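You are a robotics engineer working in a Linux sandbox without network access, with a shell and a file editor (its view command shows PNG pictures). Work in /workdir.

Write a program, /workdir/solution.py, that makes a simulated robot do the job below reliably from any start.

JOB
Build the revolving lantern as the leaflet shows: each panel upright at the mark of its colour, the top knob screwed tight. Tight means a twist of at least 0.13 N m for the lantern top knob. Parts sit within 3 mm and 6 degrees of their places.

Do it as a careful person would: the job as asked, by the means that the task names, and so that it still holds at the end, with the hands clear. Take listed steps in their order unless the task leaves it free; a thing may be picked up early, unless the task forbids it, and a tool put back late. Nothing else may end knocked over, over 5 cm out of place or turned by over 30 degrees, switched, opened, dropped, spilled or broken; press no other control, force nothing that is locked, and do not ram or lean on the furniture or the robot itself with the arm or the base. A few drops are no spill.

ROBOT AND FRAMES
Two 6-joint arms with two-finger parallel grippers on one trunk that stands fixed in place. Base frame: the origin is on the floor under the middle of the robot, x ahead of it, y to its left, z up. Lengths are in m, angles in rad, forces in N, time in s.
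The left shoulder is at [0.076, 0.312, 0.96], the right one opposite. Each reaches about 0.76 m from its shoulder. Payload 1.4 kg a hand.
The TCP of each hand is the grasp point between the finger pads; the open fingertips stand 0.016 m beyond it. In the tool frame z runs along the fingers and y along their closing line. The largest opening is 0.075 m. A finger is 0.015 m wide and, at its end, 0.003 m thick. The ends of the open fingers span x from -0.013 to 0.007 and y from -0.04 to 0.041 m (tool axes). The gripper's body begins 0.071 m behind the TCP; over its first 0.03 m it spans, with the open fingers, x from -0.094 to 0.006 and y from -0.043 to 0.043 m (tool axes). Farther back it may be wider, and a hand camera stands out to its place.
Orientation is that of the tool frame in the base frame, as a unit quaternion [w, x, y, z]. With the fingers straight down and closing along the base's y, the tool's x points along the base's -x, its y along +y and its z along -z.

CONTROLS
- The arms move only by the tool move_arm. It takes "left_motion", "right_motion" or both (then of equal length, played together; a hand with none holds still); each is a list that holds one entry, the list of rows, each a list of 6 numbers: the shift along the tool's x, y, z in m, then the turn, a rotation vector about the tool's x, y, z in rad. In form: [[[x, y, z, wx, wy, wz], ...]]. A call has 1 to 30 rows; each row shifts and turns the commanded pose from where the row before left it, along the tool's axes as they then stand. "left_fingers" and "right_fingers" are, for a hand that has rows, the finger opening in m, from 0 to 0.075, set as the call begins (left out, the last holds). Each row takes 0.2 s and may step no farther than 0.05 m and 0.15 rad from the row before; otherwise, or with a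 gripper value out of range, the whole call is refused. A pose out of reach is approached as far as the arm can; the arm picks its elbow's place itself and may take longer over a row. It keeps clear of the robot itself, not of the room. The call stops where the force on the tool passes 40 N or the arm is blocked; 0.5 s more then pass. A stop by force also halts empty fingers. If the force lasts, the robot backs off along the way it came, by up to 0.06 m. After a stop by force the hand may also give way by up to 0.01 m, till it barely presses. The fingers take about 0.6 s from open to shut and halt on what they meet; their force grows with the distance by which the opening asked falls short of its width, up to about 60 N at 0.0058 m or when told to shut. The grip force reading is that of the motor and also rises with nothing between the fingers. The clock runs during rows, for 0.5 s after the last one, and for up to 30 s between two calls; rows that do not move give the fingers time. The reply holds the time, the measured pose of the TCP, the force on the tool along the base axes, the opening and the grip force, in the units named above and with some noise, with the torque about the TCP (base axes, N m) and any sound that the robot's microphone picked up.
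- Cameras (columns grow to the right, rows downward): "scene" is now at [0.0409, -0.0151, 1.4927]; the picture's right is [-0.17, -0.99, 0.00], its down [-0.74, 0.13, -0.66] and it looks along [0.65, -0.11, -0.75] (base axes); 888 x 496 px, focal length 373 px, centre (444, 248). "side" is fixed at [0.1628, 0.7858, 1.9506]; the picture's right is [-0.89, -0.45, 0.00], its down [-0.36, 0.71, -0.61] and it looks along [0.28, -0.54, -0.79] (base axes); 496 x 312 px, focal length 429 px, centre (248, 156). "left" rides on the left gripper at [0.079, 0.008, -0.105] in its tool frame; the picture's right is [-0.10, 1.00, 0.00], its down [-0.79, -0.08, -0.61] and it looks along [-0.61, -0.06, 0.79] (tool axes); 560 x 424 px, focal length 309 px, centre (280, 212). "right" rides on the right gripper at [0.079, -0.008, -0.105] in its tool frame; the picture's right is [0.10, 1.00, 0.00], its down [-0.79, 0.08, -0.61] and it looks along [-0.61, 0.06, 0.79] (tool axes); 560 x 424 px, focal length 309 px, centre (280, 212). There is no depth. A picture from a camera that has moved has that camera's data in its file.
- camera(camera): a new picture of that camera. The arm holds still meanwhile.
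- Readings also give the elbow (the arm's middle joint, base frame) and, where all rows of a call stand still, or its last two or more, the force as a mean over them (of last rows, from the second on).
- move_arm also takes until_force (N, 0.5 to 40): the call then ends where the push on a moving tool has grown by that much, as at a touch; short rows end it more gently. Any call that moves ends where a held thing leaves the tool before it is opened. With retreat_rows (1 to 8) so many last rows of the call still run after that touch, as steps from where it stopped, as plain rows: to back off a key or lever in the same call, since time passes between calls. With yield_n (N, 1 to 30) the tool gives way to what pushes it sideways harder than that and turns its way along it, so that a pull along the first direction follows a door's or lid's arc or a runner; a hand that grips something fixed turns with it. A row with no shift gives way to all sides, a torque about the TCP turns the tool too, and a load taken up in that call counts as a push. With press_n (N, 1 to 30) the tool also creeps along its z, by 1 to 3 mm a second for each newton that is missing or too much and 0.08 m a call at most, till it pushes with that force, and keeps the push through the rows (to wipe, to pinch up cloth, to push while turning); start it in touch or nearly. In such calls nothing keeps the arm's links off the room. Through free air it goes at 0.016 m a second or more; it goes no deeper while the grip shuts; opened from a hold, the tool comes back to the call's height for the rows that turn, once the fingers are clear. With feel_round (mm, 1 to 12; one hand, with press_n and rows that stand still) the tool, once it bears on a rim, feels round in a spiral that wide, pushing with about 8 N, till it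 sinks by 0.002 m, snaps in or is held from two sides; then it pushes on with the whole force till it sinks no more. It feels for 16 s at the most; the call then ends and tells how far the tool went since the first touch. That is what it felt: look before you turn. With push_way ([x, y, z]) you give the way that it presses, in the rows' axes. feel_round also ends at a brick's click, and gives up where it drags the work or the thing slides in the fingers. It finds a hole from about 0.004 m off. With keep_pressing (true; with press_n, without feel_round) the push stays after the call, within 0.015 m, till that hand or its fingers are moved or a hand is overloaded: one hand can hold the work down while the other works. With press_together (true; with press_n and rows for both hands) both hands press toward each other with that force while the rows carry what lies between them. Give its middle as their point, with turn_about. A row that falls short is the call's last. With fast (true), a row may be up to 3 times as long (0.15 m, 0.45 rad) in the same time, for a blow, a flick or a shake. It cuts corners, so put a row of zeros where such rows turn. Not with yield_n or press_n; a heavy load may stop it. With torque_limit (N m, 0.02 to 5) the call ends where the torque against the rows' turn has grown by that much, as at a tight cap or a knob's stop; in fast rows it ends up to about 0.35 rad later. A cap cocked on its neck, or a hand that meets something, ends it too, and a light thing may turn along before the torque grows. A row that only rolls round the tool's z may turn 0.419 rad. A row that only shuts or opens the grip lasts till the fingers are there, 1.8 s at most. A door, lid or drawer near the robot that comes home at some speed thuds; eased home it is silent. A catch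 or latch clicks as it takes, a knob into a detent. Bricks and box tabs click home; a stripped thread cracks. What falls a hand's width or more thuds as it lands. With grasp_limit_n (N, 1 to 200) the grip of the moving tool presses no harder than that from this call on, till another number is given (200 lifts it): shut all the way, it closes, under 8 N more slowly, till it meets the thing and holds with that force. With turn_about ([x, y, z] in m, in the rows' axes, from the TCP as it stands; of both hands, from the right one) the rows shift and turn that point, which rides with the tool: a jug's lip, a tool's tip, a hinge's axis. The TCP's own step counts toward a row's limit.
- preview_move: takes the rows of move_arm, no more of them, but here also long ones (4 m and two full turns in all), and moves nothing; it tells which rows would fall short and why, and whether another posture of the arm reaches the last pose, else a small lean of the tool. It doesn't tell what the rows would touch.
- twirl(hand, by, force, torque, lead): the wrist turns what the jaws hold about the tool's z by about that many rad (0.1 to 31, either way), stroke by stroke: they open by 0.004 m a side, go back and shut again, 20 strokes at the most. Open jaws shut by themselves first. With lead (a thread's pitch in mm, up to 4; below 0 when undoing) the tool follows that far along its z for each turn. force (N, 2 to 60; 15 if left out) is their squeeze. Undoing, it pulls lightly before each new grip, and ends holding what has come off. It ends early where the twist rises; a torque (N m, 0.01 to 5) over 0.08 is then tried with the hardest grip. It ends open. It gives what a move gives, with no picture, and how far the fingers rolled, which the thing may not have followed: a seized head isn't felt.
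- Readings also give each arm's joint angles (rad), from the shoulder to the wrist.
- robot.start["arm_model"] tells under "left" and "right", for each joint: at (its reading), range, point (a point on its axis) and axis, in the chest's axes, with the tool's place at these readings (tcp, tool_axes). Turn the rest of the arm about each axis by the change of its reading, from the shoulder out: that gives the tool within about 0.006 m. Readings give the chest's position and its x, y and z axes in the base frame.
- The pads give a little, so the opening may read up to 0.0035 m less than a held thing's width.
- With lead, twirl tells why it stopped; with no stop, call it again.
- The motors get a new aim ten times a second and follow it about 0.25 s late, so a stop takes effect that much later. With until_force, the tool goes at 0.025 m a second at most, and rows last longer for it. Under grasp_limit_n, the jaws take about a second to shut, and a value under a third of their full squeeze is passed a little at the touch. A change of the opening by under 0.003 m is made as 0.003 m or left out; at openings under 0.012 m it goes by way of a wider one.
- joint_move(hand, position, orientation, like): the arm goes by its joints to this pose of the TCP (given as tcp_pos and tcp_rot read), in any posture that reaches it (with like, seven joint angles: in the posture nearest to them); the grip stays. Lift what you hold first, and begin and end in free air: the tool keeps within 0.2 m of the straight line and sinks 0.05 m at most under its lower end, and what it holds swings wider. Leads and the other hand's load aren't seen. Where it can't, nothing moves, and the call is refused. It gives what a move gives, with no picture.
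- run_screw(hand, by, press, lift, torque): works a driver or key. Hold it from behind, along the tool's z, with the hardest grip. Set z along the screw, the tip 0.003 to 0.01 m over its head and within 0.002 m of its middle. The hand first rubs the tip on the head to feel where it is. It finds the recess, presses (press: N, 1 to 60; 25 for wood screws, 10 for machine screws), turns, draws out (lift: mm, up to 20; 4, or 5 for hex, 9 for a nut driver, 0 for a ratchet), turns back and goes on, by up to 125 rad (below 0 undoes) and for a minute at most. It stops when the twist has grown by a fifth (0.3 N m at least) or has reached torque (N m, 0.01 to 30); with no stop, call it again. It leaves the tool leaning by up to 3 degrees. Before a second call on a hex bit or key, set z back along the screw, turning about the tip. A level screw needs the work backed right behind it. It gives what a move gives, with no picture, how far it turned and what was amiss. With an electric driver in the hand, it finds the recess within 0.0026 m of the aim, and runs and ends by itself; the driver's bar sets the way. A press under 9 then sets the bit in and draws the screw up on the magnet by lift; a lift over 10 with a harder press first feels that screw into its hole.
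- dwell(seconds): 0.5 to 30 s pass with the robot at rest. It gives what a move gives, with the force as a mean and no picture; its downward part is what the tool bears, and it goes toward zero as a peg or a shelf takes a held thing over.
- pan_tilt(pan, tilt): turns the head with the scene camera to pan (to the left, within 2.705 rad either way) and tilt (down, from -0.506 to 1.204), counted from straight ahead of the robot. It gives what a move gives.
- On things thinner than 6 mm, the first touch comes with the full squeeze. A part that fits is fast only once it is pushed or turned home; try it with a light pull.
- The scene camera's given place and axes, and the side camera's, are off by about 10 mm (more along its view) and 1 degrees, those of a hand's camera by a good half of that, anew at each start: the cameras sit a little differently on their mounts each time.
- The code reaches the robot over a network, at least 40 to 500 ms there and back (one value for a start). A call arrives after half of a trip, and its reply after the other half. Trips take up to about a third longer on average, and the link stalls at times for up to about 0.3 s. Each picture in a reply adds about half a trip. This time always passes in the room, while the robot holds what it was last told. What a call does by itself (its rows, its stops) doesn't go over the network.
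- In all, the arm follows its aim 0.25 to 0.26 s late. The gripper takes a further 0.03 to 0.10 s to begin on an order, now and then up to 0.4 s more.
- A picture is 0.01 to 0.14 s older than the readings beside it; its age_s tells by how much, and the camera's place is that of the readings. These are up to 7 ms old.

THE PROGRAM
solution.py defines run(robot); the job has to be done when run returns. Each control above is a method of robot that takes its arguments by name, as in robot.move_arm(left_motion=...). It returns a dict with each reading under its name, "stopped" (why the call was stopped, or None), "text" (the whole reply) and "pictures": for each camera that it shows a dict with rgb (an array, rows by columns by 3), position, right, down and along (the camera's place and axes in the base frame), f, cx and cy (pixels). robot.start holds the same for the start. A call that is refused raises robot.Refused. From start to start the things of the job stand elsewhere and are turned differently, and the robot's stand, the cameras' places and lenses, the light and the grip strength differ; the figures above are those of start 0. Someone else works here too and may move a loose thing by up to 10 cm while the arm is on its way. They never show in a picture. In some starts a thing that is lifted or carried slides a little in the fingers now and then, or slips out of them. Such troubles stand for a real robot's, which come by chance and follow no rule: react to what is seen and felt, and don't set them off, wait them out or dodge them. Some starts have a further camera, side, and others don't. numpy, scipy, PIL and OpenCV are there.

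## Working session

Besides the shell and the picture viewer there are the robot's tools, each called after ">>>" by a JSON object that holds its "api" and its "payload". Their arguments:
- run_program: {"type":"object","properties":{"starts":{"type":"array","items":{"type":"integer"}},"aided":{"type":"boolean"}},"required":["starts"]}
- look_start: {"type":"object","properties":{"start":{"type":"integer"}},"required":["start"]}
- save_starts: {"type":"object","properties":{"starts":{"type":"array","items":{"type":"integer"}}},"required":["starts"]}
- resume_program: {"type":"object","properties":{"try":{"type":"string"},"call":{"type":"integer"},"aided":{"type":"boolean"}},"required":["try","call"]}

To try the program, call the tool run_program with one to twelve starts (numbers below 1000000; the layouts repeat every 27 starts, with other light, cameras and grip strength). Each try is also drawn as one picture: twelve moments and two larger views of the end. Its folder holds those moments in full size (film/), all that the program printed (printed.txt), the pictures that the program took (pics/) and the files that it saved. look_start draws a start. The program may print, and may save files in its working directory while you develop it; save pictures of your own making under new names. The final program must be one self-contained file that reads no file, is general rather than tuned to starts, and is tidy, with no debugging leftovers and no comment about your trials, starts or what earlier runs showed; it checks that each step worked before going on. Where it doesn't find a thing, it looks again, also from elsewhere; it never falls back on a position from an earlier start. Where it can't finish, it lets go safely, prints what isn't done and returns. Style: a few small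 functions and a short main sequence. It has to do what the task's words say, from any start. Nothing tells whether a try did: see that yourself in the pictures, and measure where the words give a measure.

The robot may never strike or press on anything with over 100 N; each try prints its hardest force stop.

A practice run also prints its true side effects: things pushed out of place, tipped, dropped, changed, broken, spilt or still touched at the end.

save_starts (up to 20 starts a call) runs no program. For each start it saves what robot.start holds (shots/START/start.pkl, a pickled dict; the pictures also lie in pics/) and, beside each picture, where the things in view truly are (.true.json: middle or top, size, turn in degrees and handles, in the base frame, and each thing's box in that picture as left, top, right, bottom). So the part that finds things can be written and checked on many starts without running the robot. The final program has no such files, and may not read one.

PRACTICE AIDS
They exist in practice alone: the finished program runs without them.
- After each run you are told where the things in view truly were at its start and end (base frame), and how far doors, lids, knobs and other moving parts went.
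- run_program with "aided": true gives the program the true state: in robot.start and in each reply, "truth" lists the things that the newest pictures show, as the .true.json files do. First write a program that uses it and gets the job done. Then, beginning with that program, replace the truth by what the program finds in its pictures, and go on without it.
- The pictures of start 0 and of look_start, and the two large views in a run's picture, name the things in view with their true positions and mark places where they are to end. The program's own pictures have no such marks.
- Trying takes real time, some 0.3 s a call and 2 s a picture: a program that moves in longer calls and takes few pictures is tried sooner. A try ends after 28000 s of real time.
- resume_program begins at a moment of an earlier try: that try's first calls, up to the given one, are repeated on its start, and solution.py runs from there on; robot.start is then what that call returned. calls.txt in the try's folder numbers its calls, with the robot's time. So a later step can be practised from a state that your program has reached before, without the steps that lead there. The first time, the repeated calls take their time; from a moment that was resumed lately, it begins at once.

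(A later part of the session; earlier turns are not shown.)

View /workdir/runs/030_start43/film.png

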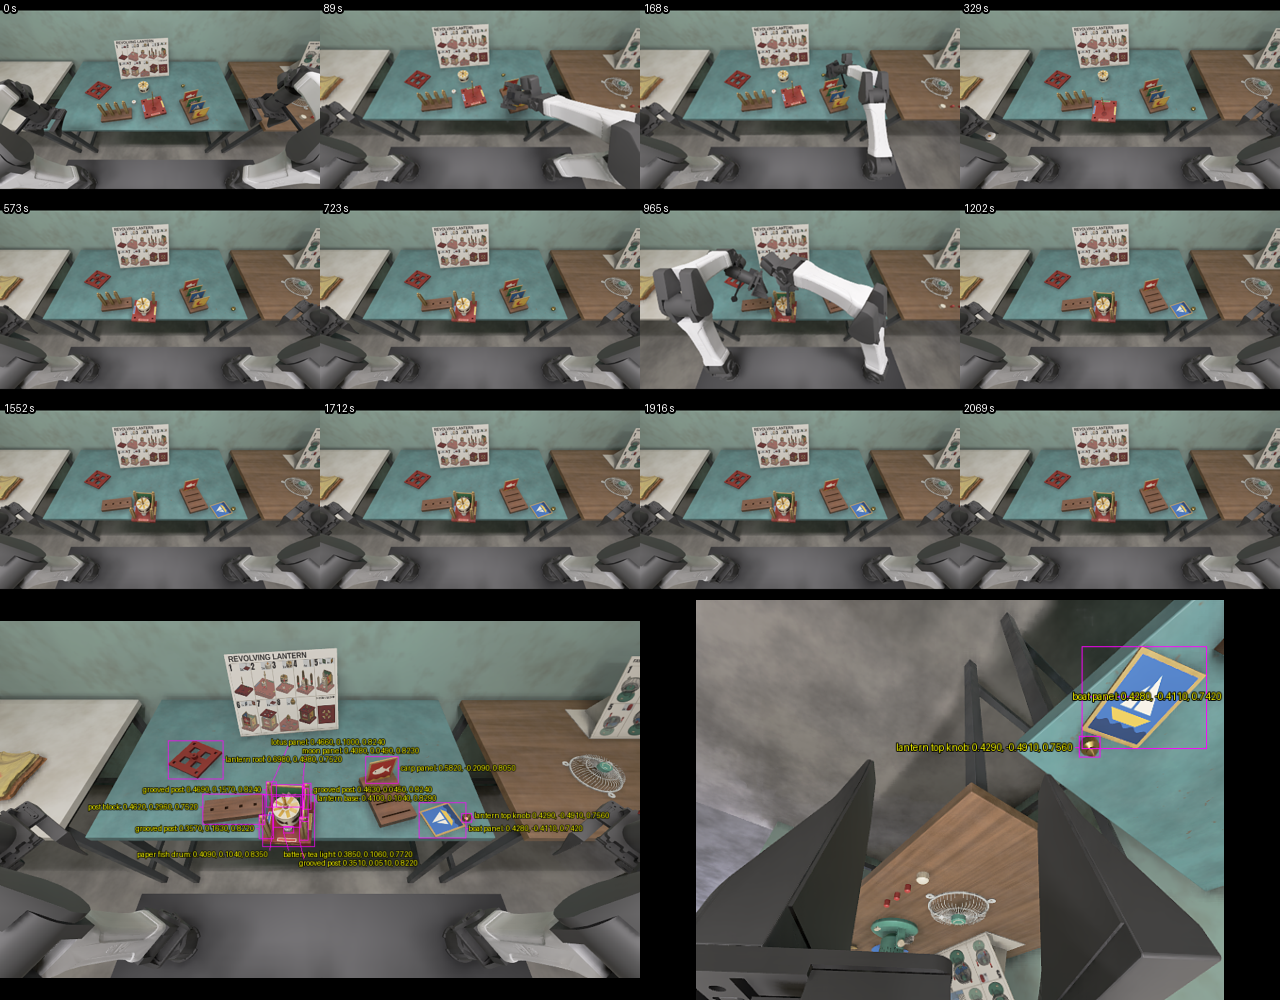

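```bash
cd /workdir; ls; wc -l src/*.py; cat src/p1_geometry.py src/p2_shapes.py src/p3_parts.py
```

```text
dev
old
pics
runs
shots
solution.py
src
start0
  113 src/p1_geometry.py
  140 src/p2_shapes.py
   71 src/p3_parts.py
  283 src/p4_vision.py
  225 src/p5_arm.py
  348 src/p6_cell.py
  341 src/p7_handling.py
  203 src/p8_job.py
  122 src/p9_main.py
 1846 total
import itertools
from collections import namedtuple

import cv2
import numpy as np
from scipy.optimize import least_squares
from scipy.sparse.csgraph import dijkstra
from scipy.spatial import ConvexHull, cKDTree
from scipy.spatial.transform import Rotation

MM = 0.001
DEG = np.pi / 180
UP = np.array([0.0, 0.0, 1.0])
TABLE = 0.74
SIDE = {"left": 1, "right": -1}


class Trouble(Exception):
    """A step did not work out."""


class Stopped(Trouble):
    """An arm did not get to the end of its move."""


class Lost(Trouble):
    """A part is not where it should be, and has to be looked for."""

    def __init__(self, part, what):
        super().__init__(f"the {part.name} {what}")
        self.part = part


# ---------------------------------------------------------------- frames

def turn(vector):
    return Rotation.from_rotvec(np.reshape(vector, (-1, 3))).as_matrix().reshape(np.shape(vector) + (3,))


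def rx(a):
    return turn(np.multiply.outer(a, [1, 0, 0]))


def ry(a):
    return turn(np.multiply.outer(a, [0, 1, 0]))


def rz(a):
    return turn(np.multiply.outer(a, UP))


def frame(R=np.eye(3), p=(0, 0, 0)):
    """A 4 x 4 pose, or a stack of them."""
    T = np.zeros(np.broadcast_shapes(np.shape(R)[:-2], np.shape(p)[:-1]) + (4, 4))
    T[..., :3, :3], T[..., :3, 3], T[..., 3, 3] = R, p, 1
    return T


def inverse(T):
    return np.linalg.inv(T)


def apply(T, points):
    points = np.asarray(points)
    return points @ T[..., :3, :3].swapaxes(-1, -2) + (T[..., None, :3, 3] if points.ndim > 1 else T[..., :3, 3])


def shifted(T, by):
    return frame(T[..., :3, :3], T[..., :3, 3] + by)


def nudge(d):
    """The frame that a shift and a rotation vector lead to."""
    return frame(turn(d[..., 3:]), d[..., :3])


def gap(A, B):
    """The shift and the rotation vector from frame A to frame B, in A's axes."""
    D = inverse(A) @ B
    shift = D[..., :3, 3]
    return np.concatenate([shift, Rotation.from_matrix(D[..., :3, :3].reshape(-1, 3, 3)).as_rotvec().reshape(shift.shape)], -1)


def norm(v):
    return np.linalg.norm(v, axis=-1)


def unit(v):
    return v / (norm(v)[..., None] + 1e-12)


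def heading(v):
    return np.arctan2(v[..., 1], v[..., 0])


def wrap(a, period=2 * np.pi):
    return (a + period / 2) % period - period / 2


def lean(T):
    """How far the frame's z axis is from upright."""
    return np.arccos(np.clip(T[..., 2, 2], -1, 1))


def upright(T):
    """The frame turned the shortest way so that its z axis points up."""
    return frame(turn(unit(np.cross(T[:3, 2], UP)) * lean(T)) @ T[:3, :3], T[:3, 3])


def degrees(*span):
    return np.arange(*span) * DEG


# ---------------------------------------------------------------- shapes

MATERIALS = ["table", "red", "wood", "block", "brass", "white", "yellow", "green", "blue", "grey", "other"]
M = {name: i for i, name in enumerate(MATERIALS)}


def box(material, *levels, at=(0, 0)):
    """A convex stack of rectangles: levels are (z, half width, half depth) in mm."""
    return material, np.array([(at[0] + i * a, at[1] + j * b, z)
                               for z, a, b in levels for i in (-1, 1) for j in (-1, 1)]) * MM


def lathe(material, *levels, at=(0, 0), sides=24):
    """A convex stack of circles: levels are (z, radius) in mm."""
    angles = np.arange(sides) * 2 * np.pi / sides
    return material, np.array([(at[0] + 1.005 * r * np.cos(a), at[1] + 1.005 * r * np.sin(a), z)
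                               for z, r in levels for a in angles]) * MM


def patch(material, z, a, b, at=(0, 0)):
    """A flat mark or the mouth of a hole."""
    return box(material, (z, a, b), (z + 0.04, a, b), at=at)


def disc(z, r, at=(0, 0)):
    """The mouth of a round hole."""
    return lathe("other", (z, r), (z + 0.04, r), at=at)


def quarter(solid, k):
    return solid[0], solid[1] @ rz(k * np.pi / 2).T


def edge_points(hull, spacing):
    """Along each edge: points, the edge's way, its faces' normals, a flat mark's normal, the spacing, the sharpness."""
    flat = hull.max_bound - hull.min_bound < 0.5 * MM
    for i, neighbours in enumerate(hull.neighbors):
        for corner, j in enumerate(neighbours):
            m, n = hull.equations[i, :3], hull.equations[j, :3]
            a, b = hull.points[np.delete(hull.simplices[i], corner)]
            length = norm(b - a)
            if i < j and m @ n < 0.9999 and length > 0.3 * MM:
                count = max(1, round(length / spacing))
                for t in (np.arange(count) + 0.5) / count:
                    yield np.r_[a + t * (b - a), (b - a) / length, m, n, flat, length / count, m @ n < 0.7]


def skin_points(hulls, spacing):
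    """Points all over the hulls' faces, their corners first."""
    points = [hull.points[hull.vertices] for hull in hulls]
    for a, b, c in np.vstack([hull.points[hull.simplices] for hull in hulls]):
        steps = np.linspace(0, 1, int(2 * max(norm(b - a), norm(c - a), norm(c - b)) / spacing) + 2)
        points.append(np.array([a + u * (b - a) + v * (c - a) for u in steps for v in steps if u + v < 1.001]))
    points = np.vstack(points)
    return points[np.unique(np.round(points / spacing), axis=0, return_index=True)[1]]


class Shape:
    """Convex solids, with points on their edges for fitting and on their faces for keeping clear."""

    def __init__(self, solids, spacing=2.5 * MM, skin=5 * MM):
        hulls = [ConvexHull(points) for _, points in solids]
        faces = [np.unique(h.equations.round(7), axis=0) for h in hulls]
        most = max(map(len, faces))
        self.solids = solids
        self.planes = np.array([np.vstack([f] + [f[:1]] * (most - len(f))) for f in faces])
        self.material = np.array([M[name] for name, _ in solids])
        self.centres = np.array([(h.min_bound + h.max_bound) / 2 for h in hulls])
        self.radii = np.array([norm(h.points - c).max() for h, c in zip(hulls, self.centres)])
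        self.corners = np.vstack([points for _, points in solids])
        self.middle = (self.corners.min(0) + self.corners.max(0)) / 2
        self.skin = skin_points(hulls, skin)
        rows = np.array([row for hull in hulls for row in edge_points(hull, spacing)])
        self.points, self.tangents, self.sides = rows[:, :3], rows[:, 3:6], rows[:, 6:12].reshape(-1, 2, 3)
        self.flat, self.length = rows[:, 12:15], rows[:, 15]
        self.sharp = (rows[:, 16] > 0) & ~self.flat.any(1)

    def cast(self, origin, rays):
        """How far each unit ray goes till it meets the shape, and the material there."""
        to = self.centres - origin
        along = rays @ to.T
        i, k = np.nonzero((to ** 2).sum(1) - along ** 2 < self.radii ** 2)
        depth = np.full(along.shape, np.inf)
        rate = np.einsum("npk,nk->np", self.planes[k, :, :3], rays[i]) + 1e-12
        t = -(self.planes @ np.r_[origin, 1])[k] / rate
        enter, leave = np.where(rate < 0, t, -np.inf).max(1), np.where(rate > 0, t, np.inf).min(1)
        depth[i, k] = np.where((enter < leave) & (enter > 0), enter, np.inf)
        return depth.min(1), self.material[depth.argmin(1)]


class Body:
    """A shape at a place. It moves with its parent, if it has one."""

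    def __init__(self, name, shape, local=np.eye(4), parent=None):
        self.name, self.shape, self.local, self.parent, self.children = name, shape, local, None, []
        self.attach(parent)
        self.local = local

    @property
    def pose(self):
        return self.parent.pose @ self.local if self.parent else self.local

    @pose.setter
    def pose(self, T):
        self.local = inverse(self.parent.pose) @ T if self.parent else T

    @property
    def middle(self):
        return apply(self.pose, self.shape.middle)

    def attach(self, parent):
        T = self.pose
        if self.parent:
            self.parent.children.remove(self)
        if parent:
            parent.children.append(self)
        self.parent, self.pose = parent, T

    def family(self):
        return [self] + [body for child in self.children for body in child.family()]

    def cast(self, origin, rays):
        T = self.pose
        return self.shape.cast((origin - T[:3, 3]) @ T[:3, :3], rays @ T[:3, :3])


def cast(bodies, origin, rays):
    """Per ray: the distance to the nearest body, its material and its number (-1 for none)."""
    depth, material, owner = np.full(len(rays), np.inf), np.full(len(rays), M["other"]), np.full(len(rays), -1)
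    for number, body in enumerate(bodies):
        d, m = body.cast(origin, rays)
        nearer = d < depth
        depth[nearer], material[nearer], owner[nearer] = d[nearer], m[nearer], number
    return depth, material, owner


def skin(bodies):
    return np.vstack([apply(body.pose, body.shape.skin) for body in bodies] + [np.zeros((0, 3))])


# ---------------------------------------------------------------- the kit and the arm (mm; z = 0 at a part's foot)

MARKS = {"yellow": 0, "green": 1, "blue": 2, "red": 3}


def base_shape():
    solids = [box("red", (0, 76, 76), (22, 76, 76)), disc(22, 16, (0, -26)),
              lathe("brass", (22, 2.9), (178, 2.9), (179.5, 1.8)), lathe("brass", (106.6, 6.9), (109.8, 6.9))]
    for colour, k in MARKS.items():
        flats = (patch("other", 22, 5.3, 5.3, (56, 56)), patch("white", 22, 5.9, 30.1, (68, 0)),
                 patch(colour, 22.1, 3.9, 28.1, (68, 0)))
        solids += [quarter(flat, k) for flat in flats]
    return Shape(solids, 4 * MM, 4 * MM)


def roof_shape():
    holes = (patch("other", 9, 5.6, 5.6, (56, 56)), patch("other", 9, 16, 16, (28, 28)))
    return Shape([box("red", (0, 73, 73), (9, 73, 73)), lathe("red", (9, 11.9), (24, 11.9)), disc(24, 3.6)]
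                 + [quarter(hole, k) for hole in holes for k in range(4)], 4 * MM)


def post_shape():
    rail = "wood", np.vstack([box("wood", (19, 3.1, 3.1), (129, 3.1, 3.1), at=(5.9, 5.9))[1],
                              box("wood", (15, 2.9, 2.9), (133, 2.9, 2.9), at=(6.1, 6.1))[1]])
    core = box("wood", (0, 3.3, 3.3), (2.5, 4.95, 4.95), (145.5, 4.95, 4.95), (148, 3.3, 3.3))
    return Shape([core] + [quarter(rail, k) for k in range(4)], skin=4 * MM)


def panel_shape(colour):
    faces = [box(colour, (6.3, 44.2, 0.02), (112.7, 44.2, 0.02), at=(0, side * 2.07)) for side in (-1, 1)]
    return Shape([box("wood", (0, 50.5, 2.05), (119, 50.5, 2.05))] + faces, 3 * MM)


def finger_shape(side):
    a, b, c = (6.08, 2.36, 16), (5.35, -0.1, 16), (-4.87, -0.1, 16.2)
    d, e, f = (7.0, 6.77, -12.32), (-14.6, -0.2, 5.4), (7.0, 0.3, -12.32)
    root = [(7.95, 20.69, -48), (-60.48, 2.38, -48), (7.95, 3, -48)]
    return Shape([("grey", np.array(points) * [1, side, 1] * MM) for points in ([a, b, c, d, e, f], [d, e, f] + root)],
                 1 * MM, 4 * MM)


def palm_shape(side):
    camera = box("grey", (-11, 11, 12), (11, 11, 12))[1] @ ry(38 * DEG)
    return Shape([box("grey", (-101, 50, 44), (-70, 50, 44), at=(-44, 0)),
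                  box("grey", (-70, 48, 30), (-56, 48, 30), at=(-42, 0)),
                  lathe("grey", (-200, 36), (-101, 32), at=(-44, 0), sides=8),
                  box("grey", (-121, 42, 5), (-109, 42, 5), at=(28, 6 * side)),
                  ("grey", camera + np.array([91, 9 * side, -121]) * MM)], 20 * MM, 8 * MM)


def link_shape(material, length, half_width):
    return Shape([box(material, (-40, half_width, half_width), (length + 40, half_width, half_width))], 0.1, 18 * MM)


SHAPES = {
    "base": base_shape(), "roof": roof_shape(), "post": post_shape(),
    "light": Shape([lathe("white", (0, 15), (17, 15)), lathe("brass", (17, 2), (22, 3.6), (31, 0.6))], 2 * MM, 4 * MM),
    "drum": Shape([lathe("white", (0, 40), (52, 40)), lathe("wood", (52, 7.9), (68, 7.9))], 3 * MM),
    "knob": Shape([lathe("brass", (0, 11), (2, 12.6), (15.7, 12.6), (20.5, 6.6)),
                   lathe("brass", (20.5, 6.6), (24.7, 7.7), (33, 0.8))], 1.5 * MM, 3 * MM),
    "stand": Shape([box("block", (0, 100, 40), (24, 100, 40))], 5 * MM, 6 * MM),
    "rack": Shape([box("block", (0, 65, 100), (26, 65, 100))], 5 * MM, 6 * MM),
    "leaflet": Shape([("white", np.vstack([box("white", (0, 1.5, 210))[1], box("white", (260, 1.5, 210), at=(158, 0))[1]]))],
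                     10 * MM, 10 * MM),
    **{colour: panel_shape(colour) for colour in [*MARKS, "other"]},
}
FINGERS = {side: finger_shape(side) for side in (1, -1)}
KNUCKLE = Shape([box("grey", (-70, 48, 12), (-48, 48, 12), at=(-41, 0))], 20 * MM, 8 * MM)
LINKS = [link_shape("white", 264, 40), link_shape("white", 252, 36), link_shape("grey", 70, 48)]
```

```bash
cd /workdir; cat src/p4_vision.py
```

```text
# ---------------------------------------------------------------- seeing

# Per material: mean and spread of log red/green, log blue/green and log brightness, against the table's.
TINTS = {
    "table": ([0.01, 0.0, -0.1], [0.05, 0.035, 0.3]),
    "red": ([0.92, -0.08, -0.35], [0.19, 0.05, 0.35]),
    "wood": ([0.43, -0.38, -0.35], [0.05, 0.07, 0.45]),
    "block": ([0.51, -0.19, -0.4], [0.05, 0.05, 0.3]),
    "brass": ([0.35, -0.54, -0.45], [0.12, 0.09, 0.35]),
    "white": ([0.28, -0.07, 0.2], [0.06, 0.06, 0.25]),
    "yellow": ([0.44, -0.72, -0.05], [0.06, 0.11, 0.3]),
    "green": ([-0.2, -0.31, -0.5], [0.14, 0.07, 0.35]),
    "blue": ([-0.12, 0.34, -0.4], [0.12, 0.1, 0.35]),
    "grey": ([0.25, -0.02, -0.85], [0.06, 0.045, 0.3]),
    "other": ([0.4, -0.1, -0.3], [0.6, 0.5, 1.2]),
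}
GOLDEN = [M["wood"], M["brass"], M["yellow"]]


def likeness(tint):
    """Per material, how much each pixel looks like it."""
    looks = []
    for mean, spread in TINTS.values():
        d2 = (((tint - np.float32(mean)) / np.float32(spread)) ** 2).sum(-1)
        looks.append((1 + d2 / 8) ** -5.5 / np.prod(spread))
    looks = np.array(looks, np.float32)
    looks /= looks.sum(0)
    wood, brass, yellow = looks[GOLDEN]
    looks[GOLDEN] = wood + 0.7 * brass, brass + 0.7 * (wood + yellow), yellow + 0.7 * brass
    return looks


def sample(image, pixels):
    """The image's values at these places; the middle of its first pixel is (0.5, 0.5)."""
    xy = (pixels.reshape(len(pixels), -1, 2) - 0.5).astype(np.float32)
    values = cv2.remap(image, xy, None, cv2.INTER_LINEAR, borderMode=cv2.BORDER_REPLICATE)
    return values.reshape(pixels.shape[:-1] + image.shape[2:])


def camera_pose(picture):
    axes = np.array([picture["right"], picture["down"], picture["along"]]).T
    return frame(Rotation.from_matrix(axes).as_matrix(), picture["position"])


class View:
    """A picture, the place of its camera and how much each pixel looks like each material."""

    def __init__(self, picture, pose, earlier_tint=None):
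        self.image, self.pose = picture["rgb"].astype(np.float32), pose
        self.f, self.centre = picture["f"], np.array([picture["cx"], picture["cy"]])
        self.size = np.array(self.image.shape[1::-1])
        logs = np.log(cv2.GaussianBlur(self.image, (0, 0), 0.6) + 10)
        tint = np.dstack([logs[..., 0] - logs[..., 1], logs[..., 2] - logs[..., 1], logs.mean(2)])
        self.table_tint = self.find_table_tint(tint, earlier_tint)
        self.looks = likeness(tint - self.table_tint)

    def find_table_tint(self, tint, earlier):
        pixels = np.mgrid[4:self.size[0]:8, 4:self.size[1]:8].reshape(2, -1).T
        spots = self.on_level(pixels, TABLE)
        values = tint[pixels[:, 1], pixels[:, 0]][(np.abs(spots[:, :2] - [0.55, 0]) < [0.3, 0.55]).all(1)]
        teal = values[(values[:, 0] < -0.08) & (np.abs(values[:, 1]) < 0.22) & (values[:, 2] > 4)]
        if len(teal) < 100 and earlier is not None:
            return earlier
        return np.median(teal, axis=0) if len(teal) else np.array([-0.26, 0, 4.95])

    @property
    def eye(self):
        return self.pose[:3, 3]

    def project(self, points):
        local = (points - self.eye) @ self.pose[:3, :3]
        return local[..., :2] / np.maximum(local[..., 2:], 0.01) * self.f + self.centre

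    def rays(self, pixels):
        return unit(np.c_[(pixels - self.centre) / self.f, np.ones(len(pixels))]) @ self.pose[:3, :3].T

    def on_level(self, pixels, height):
        rays = self.rays(pixels)
        return self.eye + rays * ((height - self.eye[2]) / np.minimum(rays[:, 2:], -1e-3))

    def inside(self, pixels, border=3):
        return ((pixels > border) & (pixels < self.size - border)).all(-1)

    def unexplained(self, bodies):
        """The looks, with what these bodies account for made to look like the table."""
        looks = self.looks.copy()
        for body in bodies:
            for material, points in body.shape.solids:
                points = apply(body.pose, points)
                if ((points - self.eye) @ self.pose[:3, 2]).min() > 0.02:
                    outline = cv2.convexHull(self.project(points).round().astype(np.int32))
                    for m in {M[material], *GOLDEN, M["white" if body.name in MARKS else material]}:
                        cv2.fillConvexPoly(looks[m], outline, 0)
                        cv2.polylines(looks[m], [outline], True, 0, 3)
        looks[M["table"]] = np.minimum(looks[M["table"]] + (self.looks - looks).sum(0), 1)
        return looks

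    def read(self, looks, points, materials):
        """How much the places of these points look like their materials; nothing outside the picture."""
        pixels = self.project(points)
        x, y = np.moveaxis(np.clip(pixels, 0, self.size - 1).astype(int), -1, 0)
        return looks[materials, y, x] * self.inside(pixels, 0)

    def stencil(self, bodies, others=(), across=16):
        """A grid of points over the bodies as they would show: points, materials, which are on them and which beside."""
        pixels = np.clip(self.project(np.vstack([apply(b.pose, b.shape.corners) for b in bodies])),
                         -self.size, 2 * self.size)
        low, high = pixels.min(0), pixels.max(0)
        step = max(np.sqrt(np.prod(high - low)) / across, 1)
        grid = np.mgrid[low[0] - 1.5 * step:high[0] + 2 * step:step, low[1] - 1.5 * step:high[1] + 2 * step:step]
        rays = self.rays(grid.reshape(2, -1).T)
        depth, material, owner = cast([*bodies, *others], self.eye, rays)
        on = (owner >= 0) & (owner < len(bodies))
        beside = cv2.dilate(on.reshape(grid.shape[1:]).astype(np.uint8), np.ones((3, 3))).ravel().astype(bool) & ~on
        depth[beside] = np.median(depth[on]) if on.any() else 1
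        keep = on | beside
        return self.eye + rays[keep] * depth[keep, None], material[keep], on[keep], beside[keep]

    def agreement(self, bodies, others, materials=MATERIALS[:-1]):
        """How much the picture looks like the bodies where it should show these materials, and at how many points."""
        points, material, on, _ = self.stencil(bodies, others, across=60)
        use = on & np.isin(material, [M[name] for name in materials]) & self.inside(self.project(points))
        return self.read(self.looks, points[use], material[use]).sum() / max(use.sum(), 1), use.sum()


class Outline:
    """The points of the bodies' edges that a view should show, and the materials on their two sides."""

    def __init__(self, view, bodies, others, creases=False):
        rows = []
        for number, body in enumerate(bodies):
            shape, T = body.shape, body.pose
            sights = unit(apply(inverse(T), view.eye) - shape.points)
            facing = np.einsum("nsk,nk->ns", shape.sides, sights) > 0
            use = (facing[:, 0] != facing[:, 1]) | facing.all(1) & shape.sharp & creases
            use &= ~shape.flat.any(1) | (np.abs((shape.flat * sights).sum(1)) > 0.2)
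            ways = shape.tangents[use] * shape.length[use, None]
            rows.append(np.c_[apply(T, shape.points[use]), ways @ T[:3, :3].T, np.full(use.sum(), number)])
        rows = np.vstack(rows)
        rows = rows[view.inside(view.project(rows[:, :3])) & ((rows[:, :3] - view.eye) @ view.pose[:3, 2] > 0.02)]
        points, pixels = rows[:, :3], view.project(rows[:, :3])
        along = view.project(points + rows[:, 3:6]) - pixels
        normals = unit(along)[:, ::-1] * [1, -1]
        rays = view.rays(np.vstack([pixels, pixels - 1.2 * normals, pixels + 1.2 * normals]))
        depth, material, owner = (a.reshape(3, -1) for a in cast(bodies + others, view.eye, rays))
        distance = norm(points - view.eye)
        own = (owner[1:] >= 0) & (owner[1:] < len(bodies))
        clear = (depth[0] > distance - 1 * MM) & (own | (depth[1:] > distance - 1 * MM)).all(0)
        keep = clear & own.any(0) & (creases | (material[1] != material[2]))
        self.view, self.points, self.pixels, self.normals = view, points[keep], pixels[keep], normals[keep]
        self.bodies, self.number = bodies, rows[keep, 6].astype(int)
        self.material, self.own = material[1:, keep], own[:, keep] & (material[1:, keep] != M["other"])
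        self.weight = np.minimum(norm(along[keep]) / 4, 1) * np.where(self.material[0] == self.material[1], 0.3, 1)

    def measure(self, reach):
        """Score each place across each edge point: is an edge there, with the right materials beside it?"""
        steps = np.arange(-reach - 2, reach + 2.1, 0.5)
        lines = self.pixels[:, None] + self.normals[:, None] * steps[:, None]
        tangents = self.normals[:, None, ::-1] * [1, -1]
        colours = sum(sample(self.view.image, lines + t * tangents) for t in (-1.2, 0, 1.2)) / 3
        change = norm(colours[:, 5:-3] - colours[:, 3:-5])
        step = np.zeros(change.shape)
        for side in (0, 1):
            for material in np.unique(self.material[side, self.own[side]]):
                rows = self.own[side] & (self.material[side] == material)
                look = sample(self.view.looks[material], lines[rows])
                near = np.maximum(*((look[:, :-8], look[:, 2:-6]), (look[:, 8:], look[:, 6:-2]))[side])
                far = (look[:, 8:], look[:, :-8])[side]
                behind = self.material[1 - side, rows, None]
                contrast = np.where(behind == material, far, 1 - np.where(behind == M["other"], 0.6, 0.85) * far)
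                step[rows] += near * contrast / self.own[:, rows].sum(0)[:, None]
        peak = np.pad((change[:, 1:-1] >= change[:, :-2]) & (change[:, 1:-1] > change[:, 2:]), ((0, 0), (1, 1)))
        before, after = np.roll(change, 1, 1), np.roll(change, -1, 1)
        self.offsets = steps[4:-4] + peak * 0.25 * (after - before) / (2 * change - before - after + 1e-6)
        self.scores = peak * step * change / (change + 12)

    def motion(self, play):
        """How far each point moves across its edge, in pixels, as the play's things shift and turn."""
        local = apply(inverse(self.view.pose), self.points)
        slope = np.c_[self.normals, -(self.normals * local[:, :2]).sum(1) / local[:, 2]] * self.view.f / local[:, 2:]
        slope = slope @ self.view.pose[:3, :3].T @ play.pivot[:3, :3]
        moved = np.array([(body in play.bodies()) - (self.view in play.things) for body in self.bodies])
        return np.c_[slope, np.cross(apply(inverse(play.pivot), self.points), slope)] * moved[self.number, None]


class Play(namedtuple("Play", "things pivot spread")):
    """How far some bodies or views may be off together, along and about the pivot frame's axes (mm, degrees)."""

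    def bodies(self):
        return [body for thing in self.things if isinstance(thing, Body) for body in thing.family()]


class Match(namedtuple("Match", "found shown information")):
    """Per body, how much of its edges a fit has found and how much should show; and how well the plays are known."""

    def share(self, *bodies):
        return sum(self.found[body] for body in bodies) / (self.count(*bodies) + 1)

    def count(self, *bodies):
        return sum(self.shown[body] for body in bodies)


def fit(views, plays, world, reaches=(12, 5, 2.5, 2), fixed=()):
    """Move things within their plays till their edges, and those of the fixed bodies, lie on the views' edges."""
    bodies = list(dict.fromkeys([*fixed, *(body for play in plays for body in play.bodies())]))
    others = [body for body in world if body not in bodies]
    prior = np.diag(np.ravel([play.spread * np.repeat([MM, DEG], 3) for play in plays]) ** -2)
    so_far, found, shown, information = np.zeros(len(prior)), [0] * len(bodies), [0] * len(bodies), 0 * prior
    for reach in reaches:
        outlines = [o for o in (Outline(v, bodies, others, creases=reach <= 2) for v in views) if len(o.points)]
        if not outlines:
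            break
        for outline in outlines:
            outline.measure(reach)
        J = np.vstack([np.hstack([outline.motion(play) for play in plays]) for outline in outlines])
        offsets, scores, weight, number = (np.concatenate([getattr(outline, name) for outline in outlines])
                                           for name in ("offsets", "scores", "weight", "number"))
        d = np.zeros(len(prior))
        for width in np.geomspace(reach * 0.6, max(reach * 0.12, 0.5), 8):
            vote = scores ** 2 * np.exp(-0.5 * ((offsets - (J @ d)[:, None]) / width) ** 2)
            w = weight * vote.sum(1) / (vote.sum(1) + 0.05) / max(width, 0.7) ** 2
            aim = (vote * offsets).sum(1) / (vote.sum(1) + 1e-9)
            information = J.T @ (J * w[:, None])
            d = np.linalg.solve(information + prior, J.T @ (w * aim) - prior @ so_far)
        hit = ((scores > 0.15) & (np.abs(offsets - (J @ d)[:, None]) < 1)).any(1)
        found, shown = np.bincount(number, weight * hit, len(bodies)), np.bincount(number, weight, len(bodies))
        so_far += d
        for play, step in zip(plays, d.reshape(-1, 6)):
            for thing in play.things:
                thing.pose = play.pivot @ nudge(step) @ inverse(play.pivot) @ thing.pose
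    return Match(dict(zip(bodies, found)), dict(zip(bodies, shown)), information)


def on_table(body, spread=(15, 15, 1.5, 0.5, 0.5, 15)):
    return Play([body], frame(p=body.middle), spread)


def resting(shape, R, spot, level=TABLE):
    """The pose of a shape that lies so turned on a level, with its middle over the spot."""
    return frame(R, np.r_[spot[:2] - (R @ shape.middle)[:2], level - (shape.corners @ R[2]).min()])


def likely_poses(view, body, looks, turns, low, high):
    """Where on the table, between two corners, the picture looks like the body: scores and poses, best first."""
    size = np.sort(np.ptp(body.shape.corners, axis=0))[1]
    main, found = body.shape.material[0], []
    step = np.clip(size / 10, 2.5 * MM, 10 * MM)
    spots = np.mgrid[low[0]:high[0]:step, low[1]:high[1]:step].reshape(2, -1).T
    spots = np.c_[spots, np.full(len(spots), TABLE + min(size / 2, 12 * MM))]
    blur = max(view.f * size / norm(spots.mean(0) - view.eye) / 6, 0.5)
    seen = cv2.GaussianBlur(looks[list(set(body.shape.material) - {M["other"]})].sum(0), (0, 0), blur)
    spots = spots[view.read(seen[None], spots, 0) > 0.15]
    tiles = np.round(spots[:, :2] / (0.2 * (view.eye[2] - TABLE)))
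    for tile in np.unique(tiles, axis=0):
        near = spots[(tiles == tile).all(1)] * [1, 1, 0]
        for R in turns:
            body.pose = resting(body.shape, R, near.mean(0))
            points, material, on, beside = view.stencil(body.family())
            solid = on & (material != M["other"])
            points = points + (near - near.mean(0))[:, None]
            within, around = (mask / max(mask.sum(), 1) for mask in (solid, beside))
            scores = view.read(looks, points, np.where(solid, material, main)) @ (within - 0.5 * around)
            scores *= 0.3 + 0.7 * view.read(looks, points, M["table"]) @ around
            found.append((scores.max(), resting(body.shape, R, near[scores.argmax()])))
    return sorted(found, key=lambda item: -item[0])


def search(view, body, world, turns, low, high):
    """Put the body where the view shows it best, and tell how well it fits there, from 0 to 1."""
    before, tried, best = body.pose, [], (0, body.pose)
    looks = view.unexplained([other for other in world if other not in body.family()])
    for score, pose in likely_poses(view, body, looks, turns, low, high):
        if score < 0.1 or len(tried) == 4:
            break
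        if all(norm(pose[:3, 3] - other[:3, 3]) > 0.015 or norm(gap(pose, other)[3:]) > 20 * DEG for other in tried):
            tried.append(pose)
            body.pose = pose
            share = fit([view], [on_table(body)], world).share(*body.family())
            best = max(best, (np.sqrt(share * score), body.pose), key=lambda item: item[0])
    body.pose = best[1] if best[0] else before
    return best[0]
```

```bash
cd /workdir; cat src/p5_arm.py
```

```text
# ---------------------------------------------------------------- an arm

# Joints: swing, shoulder, elbow, wrist pitch, wrist swing, roll.
LOWEST = np.array([-2.2, -1.2, 0.42, -1.535, -1.535, -2.059])
HIGHEST = np.array([2.2, 2.05, 2.7, 1.535, 1.535, 2.059])
MOST_TRIM = np.repeat([0.015, 0.03], 3)
FOREARM, CRANK = np.hypot(0.245, 0.06), np.arctan2(0.06, 0.245)


def chain(root, q):
    """The frames of the upper arm, the forearm, the wrist and the tool at these joint angles."""
    swing, shoulder, elbow, pitch, side, roll = np.moveaxis(q, -1, 0)
    upper = frame(rz(swing), root) @ frame(ry(shoulder), (0.02, 0, 0))
    fore = upper @ frame(ry(elbow - CRANK), (0, 0, 0.264))
    wrist = fore @ frame(ry(pitch + CRANK), (0, 0, FOREARM))
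    return upper, fore, wrist, wrist @ frame(rx(-side) @ rz(roll), (0, 0, 0.074)) @ frame(p=(0.044, 0, 0.1663))


def joints(root, T):
    """The joint angles for these poses of the tool. Out of reach, the elbow is straight."""
    centre = apply(T, np.array([-0.044, 0, -0.1663])) - root
    swing = heading(centre)
    R = rz(-swing) @ T[..., :3, :3]
    pitch = np.arctan2(R[..., 0, 2], R[..., 2, 2]) % (2 * np.pi)
    out, high = norm(centre[..., :2]) - 0.02 - 0.074 * np.sin(pitch), centre[..., 2] - 0.074 * np.cos(pitch)
    bend = np.arccos(np.clip((out ** 2 + high ** 2 - 0.264 ** 2 - FOREARM ** 2) / (2 * 0.264 * FOREARM), -1, 1))
    shoulder = np.arctan2(out, high) - np.arctan2(FOREARM * np.sin(bend), 0.264 + FOREARM * np.cos(bend))
    return np.stack([swing, shoulder, bend + CRANK, pitch - shoulder - bend - CRANK,
                     np.arcsin(np.clip(R[..., 1, 2], -1, 1)), np.arctan2(R[..., 1, 0], R[..., 1, 1])], -1)


def rows_through(start, poses, step):
    """The rows that lead the commanded pose from start through the poses in straight lines."""
    rows = []
    for pose in poses:
        d = gap(start, pose)
        count = int(max(norm(d[:3]) / step, norm(d[3:]) / min(4 * step, 0.14))) + 1
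        rows += [[*map(float, turn(-d[3:] * i / count) @ d[:3] / count), *map(float, d[3:] / count)]
                 for i in range(count)]
        start = pose
    return rows


class Arm:
    """One arm. Its poses are true ones: the readings are put right by the joints' offsets."""

    def __init__(self, robot, name):
        self.robot, self.name, self.root = robot, name, np.array([0.06, 0.3 * SIDE[name], 0.96])
        self.offsets, self.trim = np.zeros(6), np.zeros(6)
        self.parking = np.array([SIDE[name], -0.15, 1.75, 1.42, 0, 0])
        self.hand = Body("hand", palm_shape(SIDE[name]))
        self.fingers = [Body("finger", FINGERS[side], parent=self.hand) for side in (1, -1)]
        self.knuckles = [Body("knuckle", KNUCKLE, parent=self.hand) for _ in (1, -1)]
        self.links = [Body("link", shape) for shape in LINKS]
        self.held, self.held_width, self.random = None, 0, np.random.default_rng(0)
        self.note(robot.start)
        self.aim = self.reading
        self.mount = inverse(self.reading) @ camera_pose(robot.start["pictures"][name])

    @property
    def pose(self):
        return self.hand.pose

    def bodies(self):
        return self.hand.family() + self.links

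    def note(self, reply):
        """Take in the readings of a reply."""
        swing, shoulder, _, elbow, pitch, side, roll = reply[f"{self.name}_joint angles"]
        s = SIDE[self.name]
        T = chain(self.root, np.array([-s * swing, shoulder, elbow, pitch, s * (side - np.pi / 2), -s * roll]))[-1]
        self.width, self.twist = reply[f"{self.name}_gripper_width"], reply[f"{self.name}_ft_torque"][2]
        self.stand_at(frame(T[:3, :3], reply[f"{self.name}_tcp_pos"]))

    def stand_at(self, reading):
        self.reading, self.q = reading, joints(self.root, reading) + self.offsets
        for body, T in zip(self.links + [self.hand], chain(self.root, self.q)):
            body.pose = T
        self.spread_fingers(self.width)

    def spread_fingers(self, width):
        for finger, knuckle, side in zip(self.fingers, self.knuckles, (1, -1)):
            finger.local = frame(p=(0, side * width / 2, 0))
            knuckle.local = frame(p=(0, side * (width / 2 + 0.012), 0))

    def leeway(self, T):
        """How far the joints are from their limits at these poses; below zero is out of reach."""
        q = joints(self.root, T) - self.offsets
        return np.minimum(q - LOWEST, HIGHEST - q).min(-1)

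    def clearance(self, q, obstacles, limit, slack=0.0, loaded=True):
        """How near the arm, with its load or without, comes to the obstacles, the table and the trunk, per row of angles.

        The fingers count as so much farther off as slack tells.
        """
        frames, nearest = chain(self.root, q), np.full(len(q), limit)
        riders = self.hand.family() if loaded else [self.hand, *self.fingers, *self.knuckles]
        riders = [(body, frames[-1] @ inverse(self.pose) @ body.pose) for body in riders]
        for body, T in riders + list(zip(self.links[1:], frames[1:])):
            corners, shape, bonus = apply(T, body.shape.corners), body.shape, slack * (body in self.fingers)
            trunk = np.maximum(corners[..., 0] - 0.14, corners[..., 2] - 0.9)
            nearest = np.minimum(nearest, np.minimum(corners[..., 2] - TABLE, trunk).min(1) + bonus)
            reach = norm(shape.corners - shape.middle).max() + limit
            near = np.isfinite(obstacles.query(apply(T, shape.middle), distance_upper_bound=reach)[0]) & (nearest > 0)
            if near.any():
                distance = obstacles.query(apply(T[near], shape.skin), distance_upper_bound=limit)[0].min(1)
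                nearest[near] = np.minimum(nearest[near], distance + bonus)
        return nearest

    def skin_at(self, T):
        """Points on the arm and what it holds, if the tool were at this pose."""
        now = self.reading
        self.stand_at(chain(self.root, joints(self.root, T) - self.offsets)[-1])
        points = skin(self.bodies())
        self.stand_at(now)
        return points

    def between(self, a, b, step):
        """Joint angles from a to b, so close that no part of the hand goes much over step from one to the next."""
        ends = chain(self.root, np.array([a, b]))[-1]
        d = gap(*ends)
        return np.linspace(a, b, int(max(norm(d[:3]), 0.2 * norm(d[3:]), 0.15 * np.abs(b - a).max()) / step) + 2)

    def route(self, goal, obstacles, margin):
        """A short chain of joint angles from here to the goal pose that keeps clear of the obstacles, or None."""
        ends, random = np.array([self.q, joints(self.root, goal)]), self.random
        room = self.clearance(ends, obstacles, margin)
        spread = random.uniform(0.05, 0.5, (300, 1)) * [0.6, 1, 1, 1, 0.5, 0.7]
        nodes = ends[0] + random.uniform(-0.3, 1.3, (300, 1)).clip(0, 1) * (ends[1] - ends[0])
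        nodes += spread * (random.normal(size=(300, 6)) - [0, 0.8, 0, 0, 0, 0])
        nodes = nodes[(np.minimum(nodes - LOWEST, HIGHEST - nodes) > 0.07).all(1)]

        def free(a, b):
            q = self.between(a, b, 0.012)
            places = chain(self.root, np.vstack([ends, q]))[-1][:, :3, 3]
            allowed = (room - 0.2 * np.abs(room) + 0.15 * norm(places[2:, None] - places[:2])).min(1)
            return (self.clearance(q, obstacles, margin) >= np.minimum(allowed, margin * 0.99)).all()

        if free(*ends):
            return list(ends)
        nodes = np.vstack([ends, nodes[self.clearance(nodes, obstacles, margin) >= margin][:90]])
        cost, checked = norm((nodes[:, None] - nodes) * [4, 4, 3, 2, 2, 1]) + 0.3, set()
        for _ in range(400):
            length, before = dijkstra(cost, indices=1, return_predecessors=True)
            if not np.isfinite(length[0]):
                break
            path = [0]
            while path[-1] != 1:
                path.append(before[path[-1]])
            for i, j in zip(path, path[1:]):
                if (i, j) not in checked and not free(nodes[i], nodes[j]):
                    cost[i, j] = cost[j, i] = 0
                    break
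                checked.add((i, j))
            else:
                return list(nodes[path])
        return None

    def follow(self, poses, step=0.03, fingers=None, rest=0, **options):
        """Lead the tool through the poses. Raises Trouble if it is stopped or loses what it holds."""
        aims = chain(self.root, joints(self.root, np.array(poses)) - self.offsets)[-1]
        aims = frame(turn(self.trim[3:]) @ aims[:, :3, :3], aims[:, :3, 3] + self.trim[:3])
        rows = rows_through(self.aim, aims, step) + [[0.0] * 6] * rest
        if fingers is not None:
            options[f"{self.name}_fingers"] = float(np.clip(fingers, 0, 0.075))
        for first in range(0, len(rows), 30):
            reply = self.robot.move_arm(**{f"{self.name}_motion": [rows[first:first + 30]]}, **options)
            self.note(reply)
            lost = self.held and self.width < self.held_width - 2 * MM
            if lost or reply["stopped"] or "short" in reply["text"]:
                print([line for line in reply["text"].split("\n") if "short" in line or "stop" in line])  # dev
                self.aim, self.trim = self.reading, np.zeros(6)
                if lost:
                    raise Lost(self.give(), "has slipped out of the fingers")
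                raise Stopped(f"the {self.name} arm stopped: {reply['stopped'] or 'out of reach'}")
        self.aim = aims[-1]

    def pass_through(self, route, **options):
        """Follow a chain of joint angles, at first as much higher as the arm sags."""
        q = np.vstack([self.between(a, b, 0.04)[1:] for a, b in zip(route, route[1:])])
        sag = np.linspace(np.clip(self.aim[2, 3] - self.reading[2, 3], 0, 0.025), 0, len(q) + 1)[1:]
        self.trim = np.zeros(6)
        self.follow(shifted(chain(self.root, q)[-1], np.outer(sag, UP)), 0.045, **options)

    def line(self, T, step=0.015, **options):
        """Go to the pose in a straight line."""
        self.follow([T], step, **options)

    def rise(self, by):
        """Go straight up or down by so much, making up for what the arm sags."""
        T = shifted(self.pose, by * UP)
        for _ in range(3):
            self.line(T, 0.008)
            miss = T[:3, 3] - self.pose[:3, 3]
            if miss[2] * np.sign(by) < 3 * MM:
                return
            self.trim[:3] += 0.8 * miss

    def settle(self, T, within=1 * MM, way=-UP, tries=4):
        """Ease up to the pose along this way, and again, making up for what the soft joints lag, till it is near."""
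        for n in range(tries):
            self.follow([shifted(T, -0.009 * way), T], 0.004)
            lever = self.held.pose[:3, 3] - self.pose[:3, 3] if self.held else np.zeros(3)
            miss = np.r_[T[:3, 3] - self.pose[:3, 3], self.pose[:3, :3] @ gap(self.pose, T)[3:]]
            tip = miss[:3] + np.cross(miss[3:], lever)
            near = norm(tip * [1, 1, 0.6]) < within
            self.trim = np.clip(self.trim + miss * (0.3 if near else 0.9 / (1 + 0.5 * n)), -MOST_TRIM, MOST_TRIM)
            if near:
                return

    def set_fingers(self, width, force=200):
        reply = self.robot.move_arm(**{f"{self.name}_motion": [[[0.0] * 6]],
                                       f"{self.name}_fingers": float(np.clip(width, 0, 0.075))}, grasp_limit_n=force)
        self.note(reply)

    def take(self, part):
        part.attach(self.hand)
        self.held, self.held_width = part, self.width

    def give(self, parent=None):
        """Note that what was held is held no more."""
        part, self.held = self.held, None
        if part:
            part.attach(parent)
        return part
```

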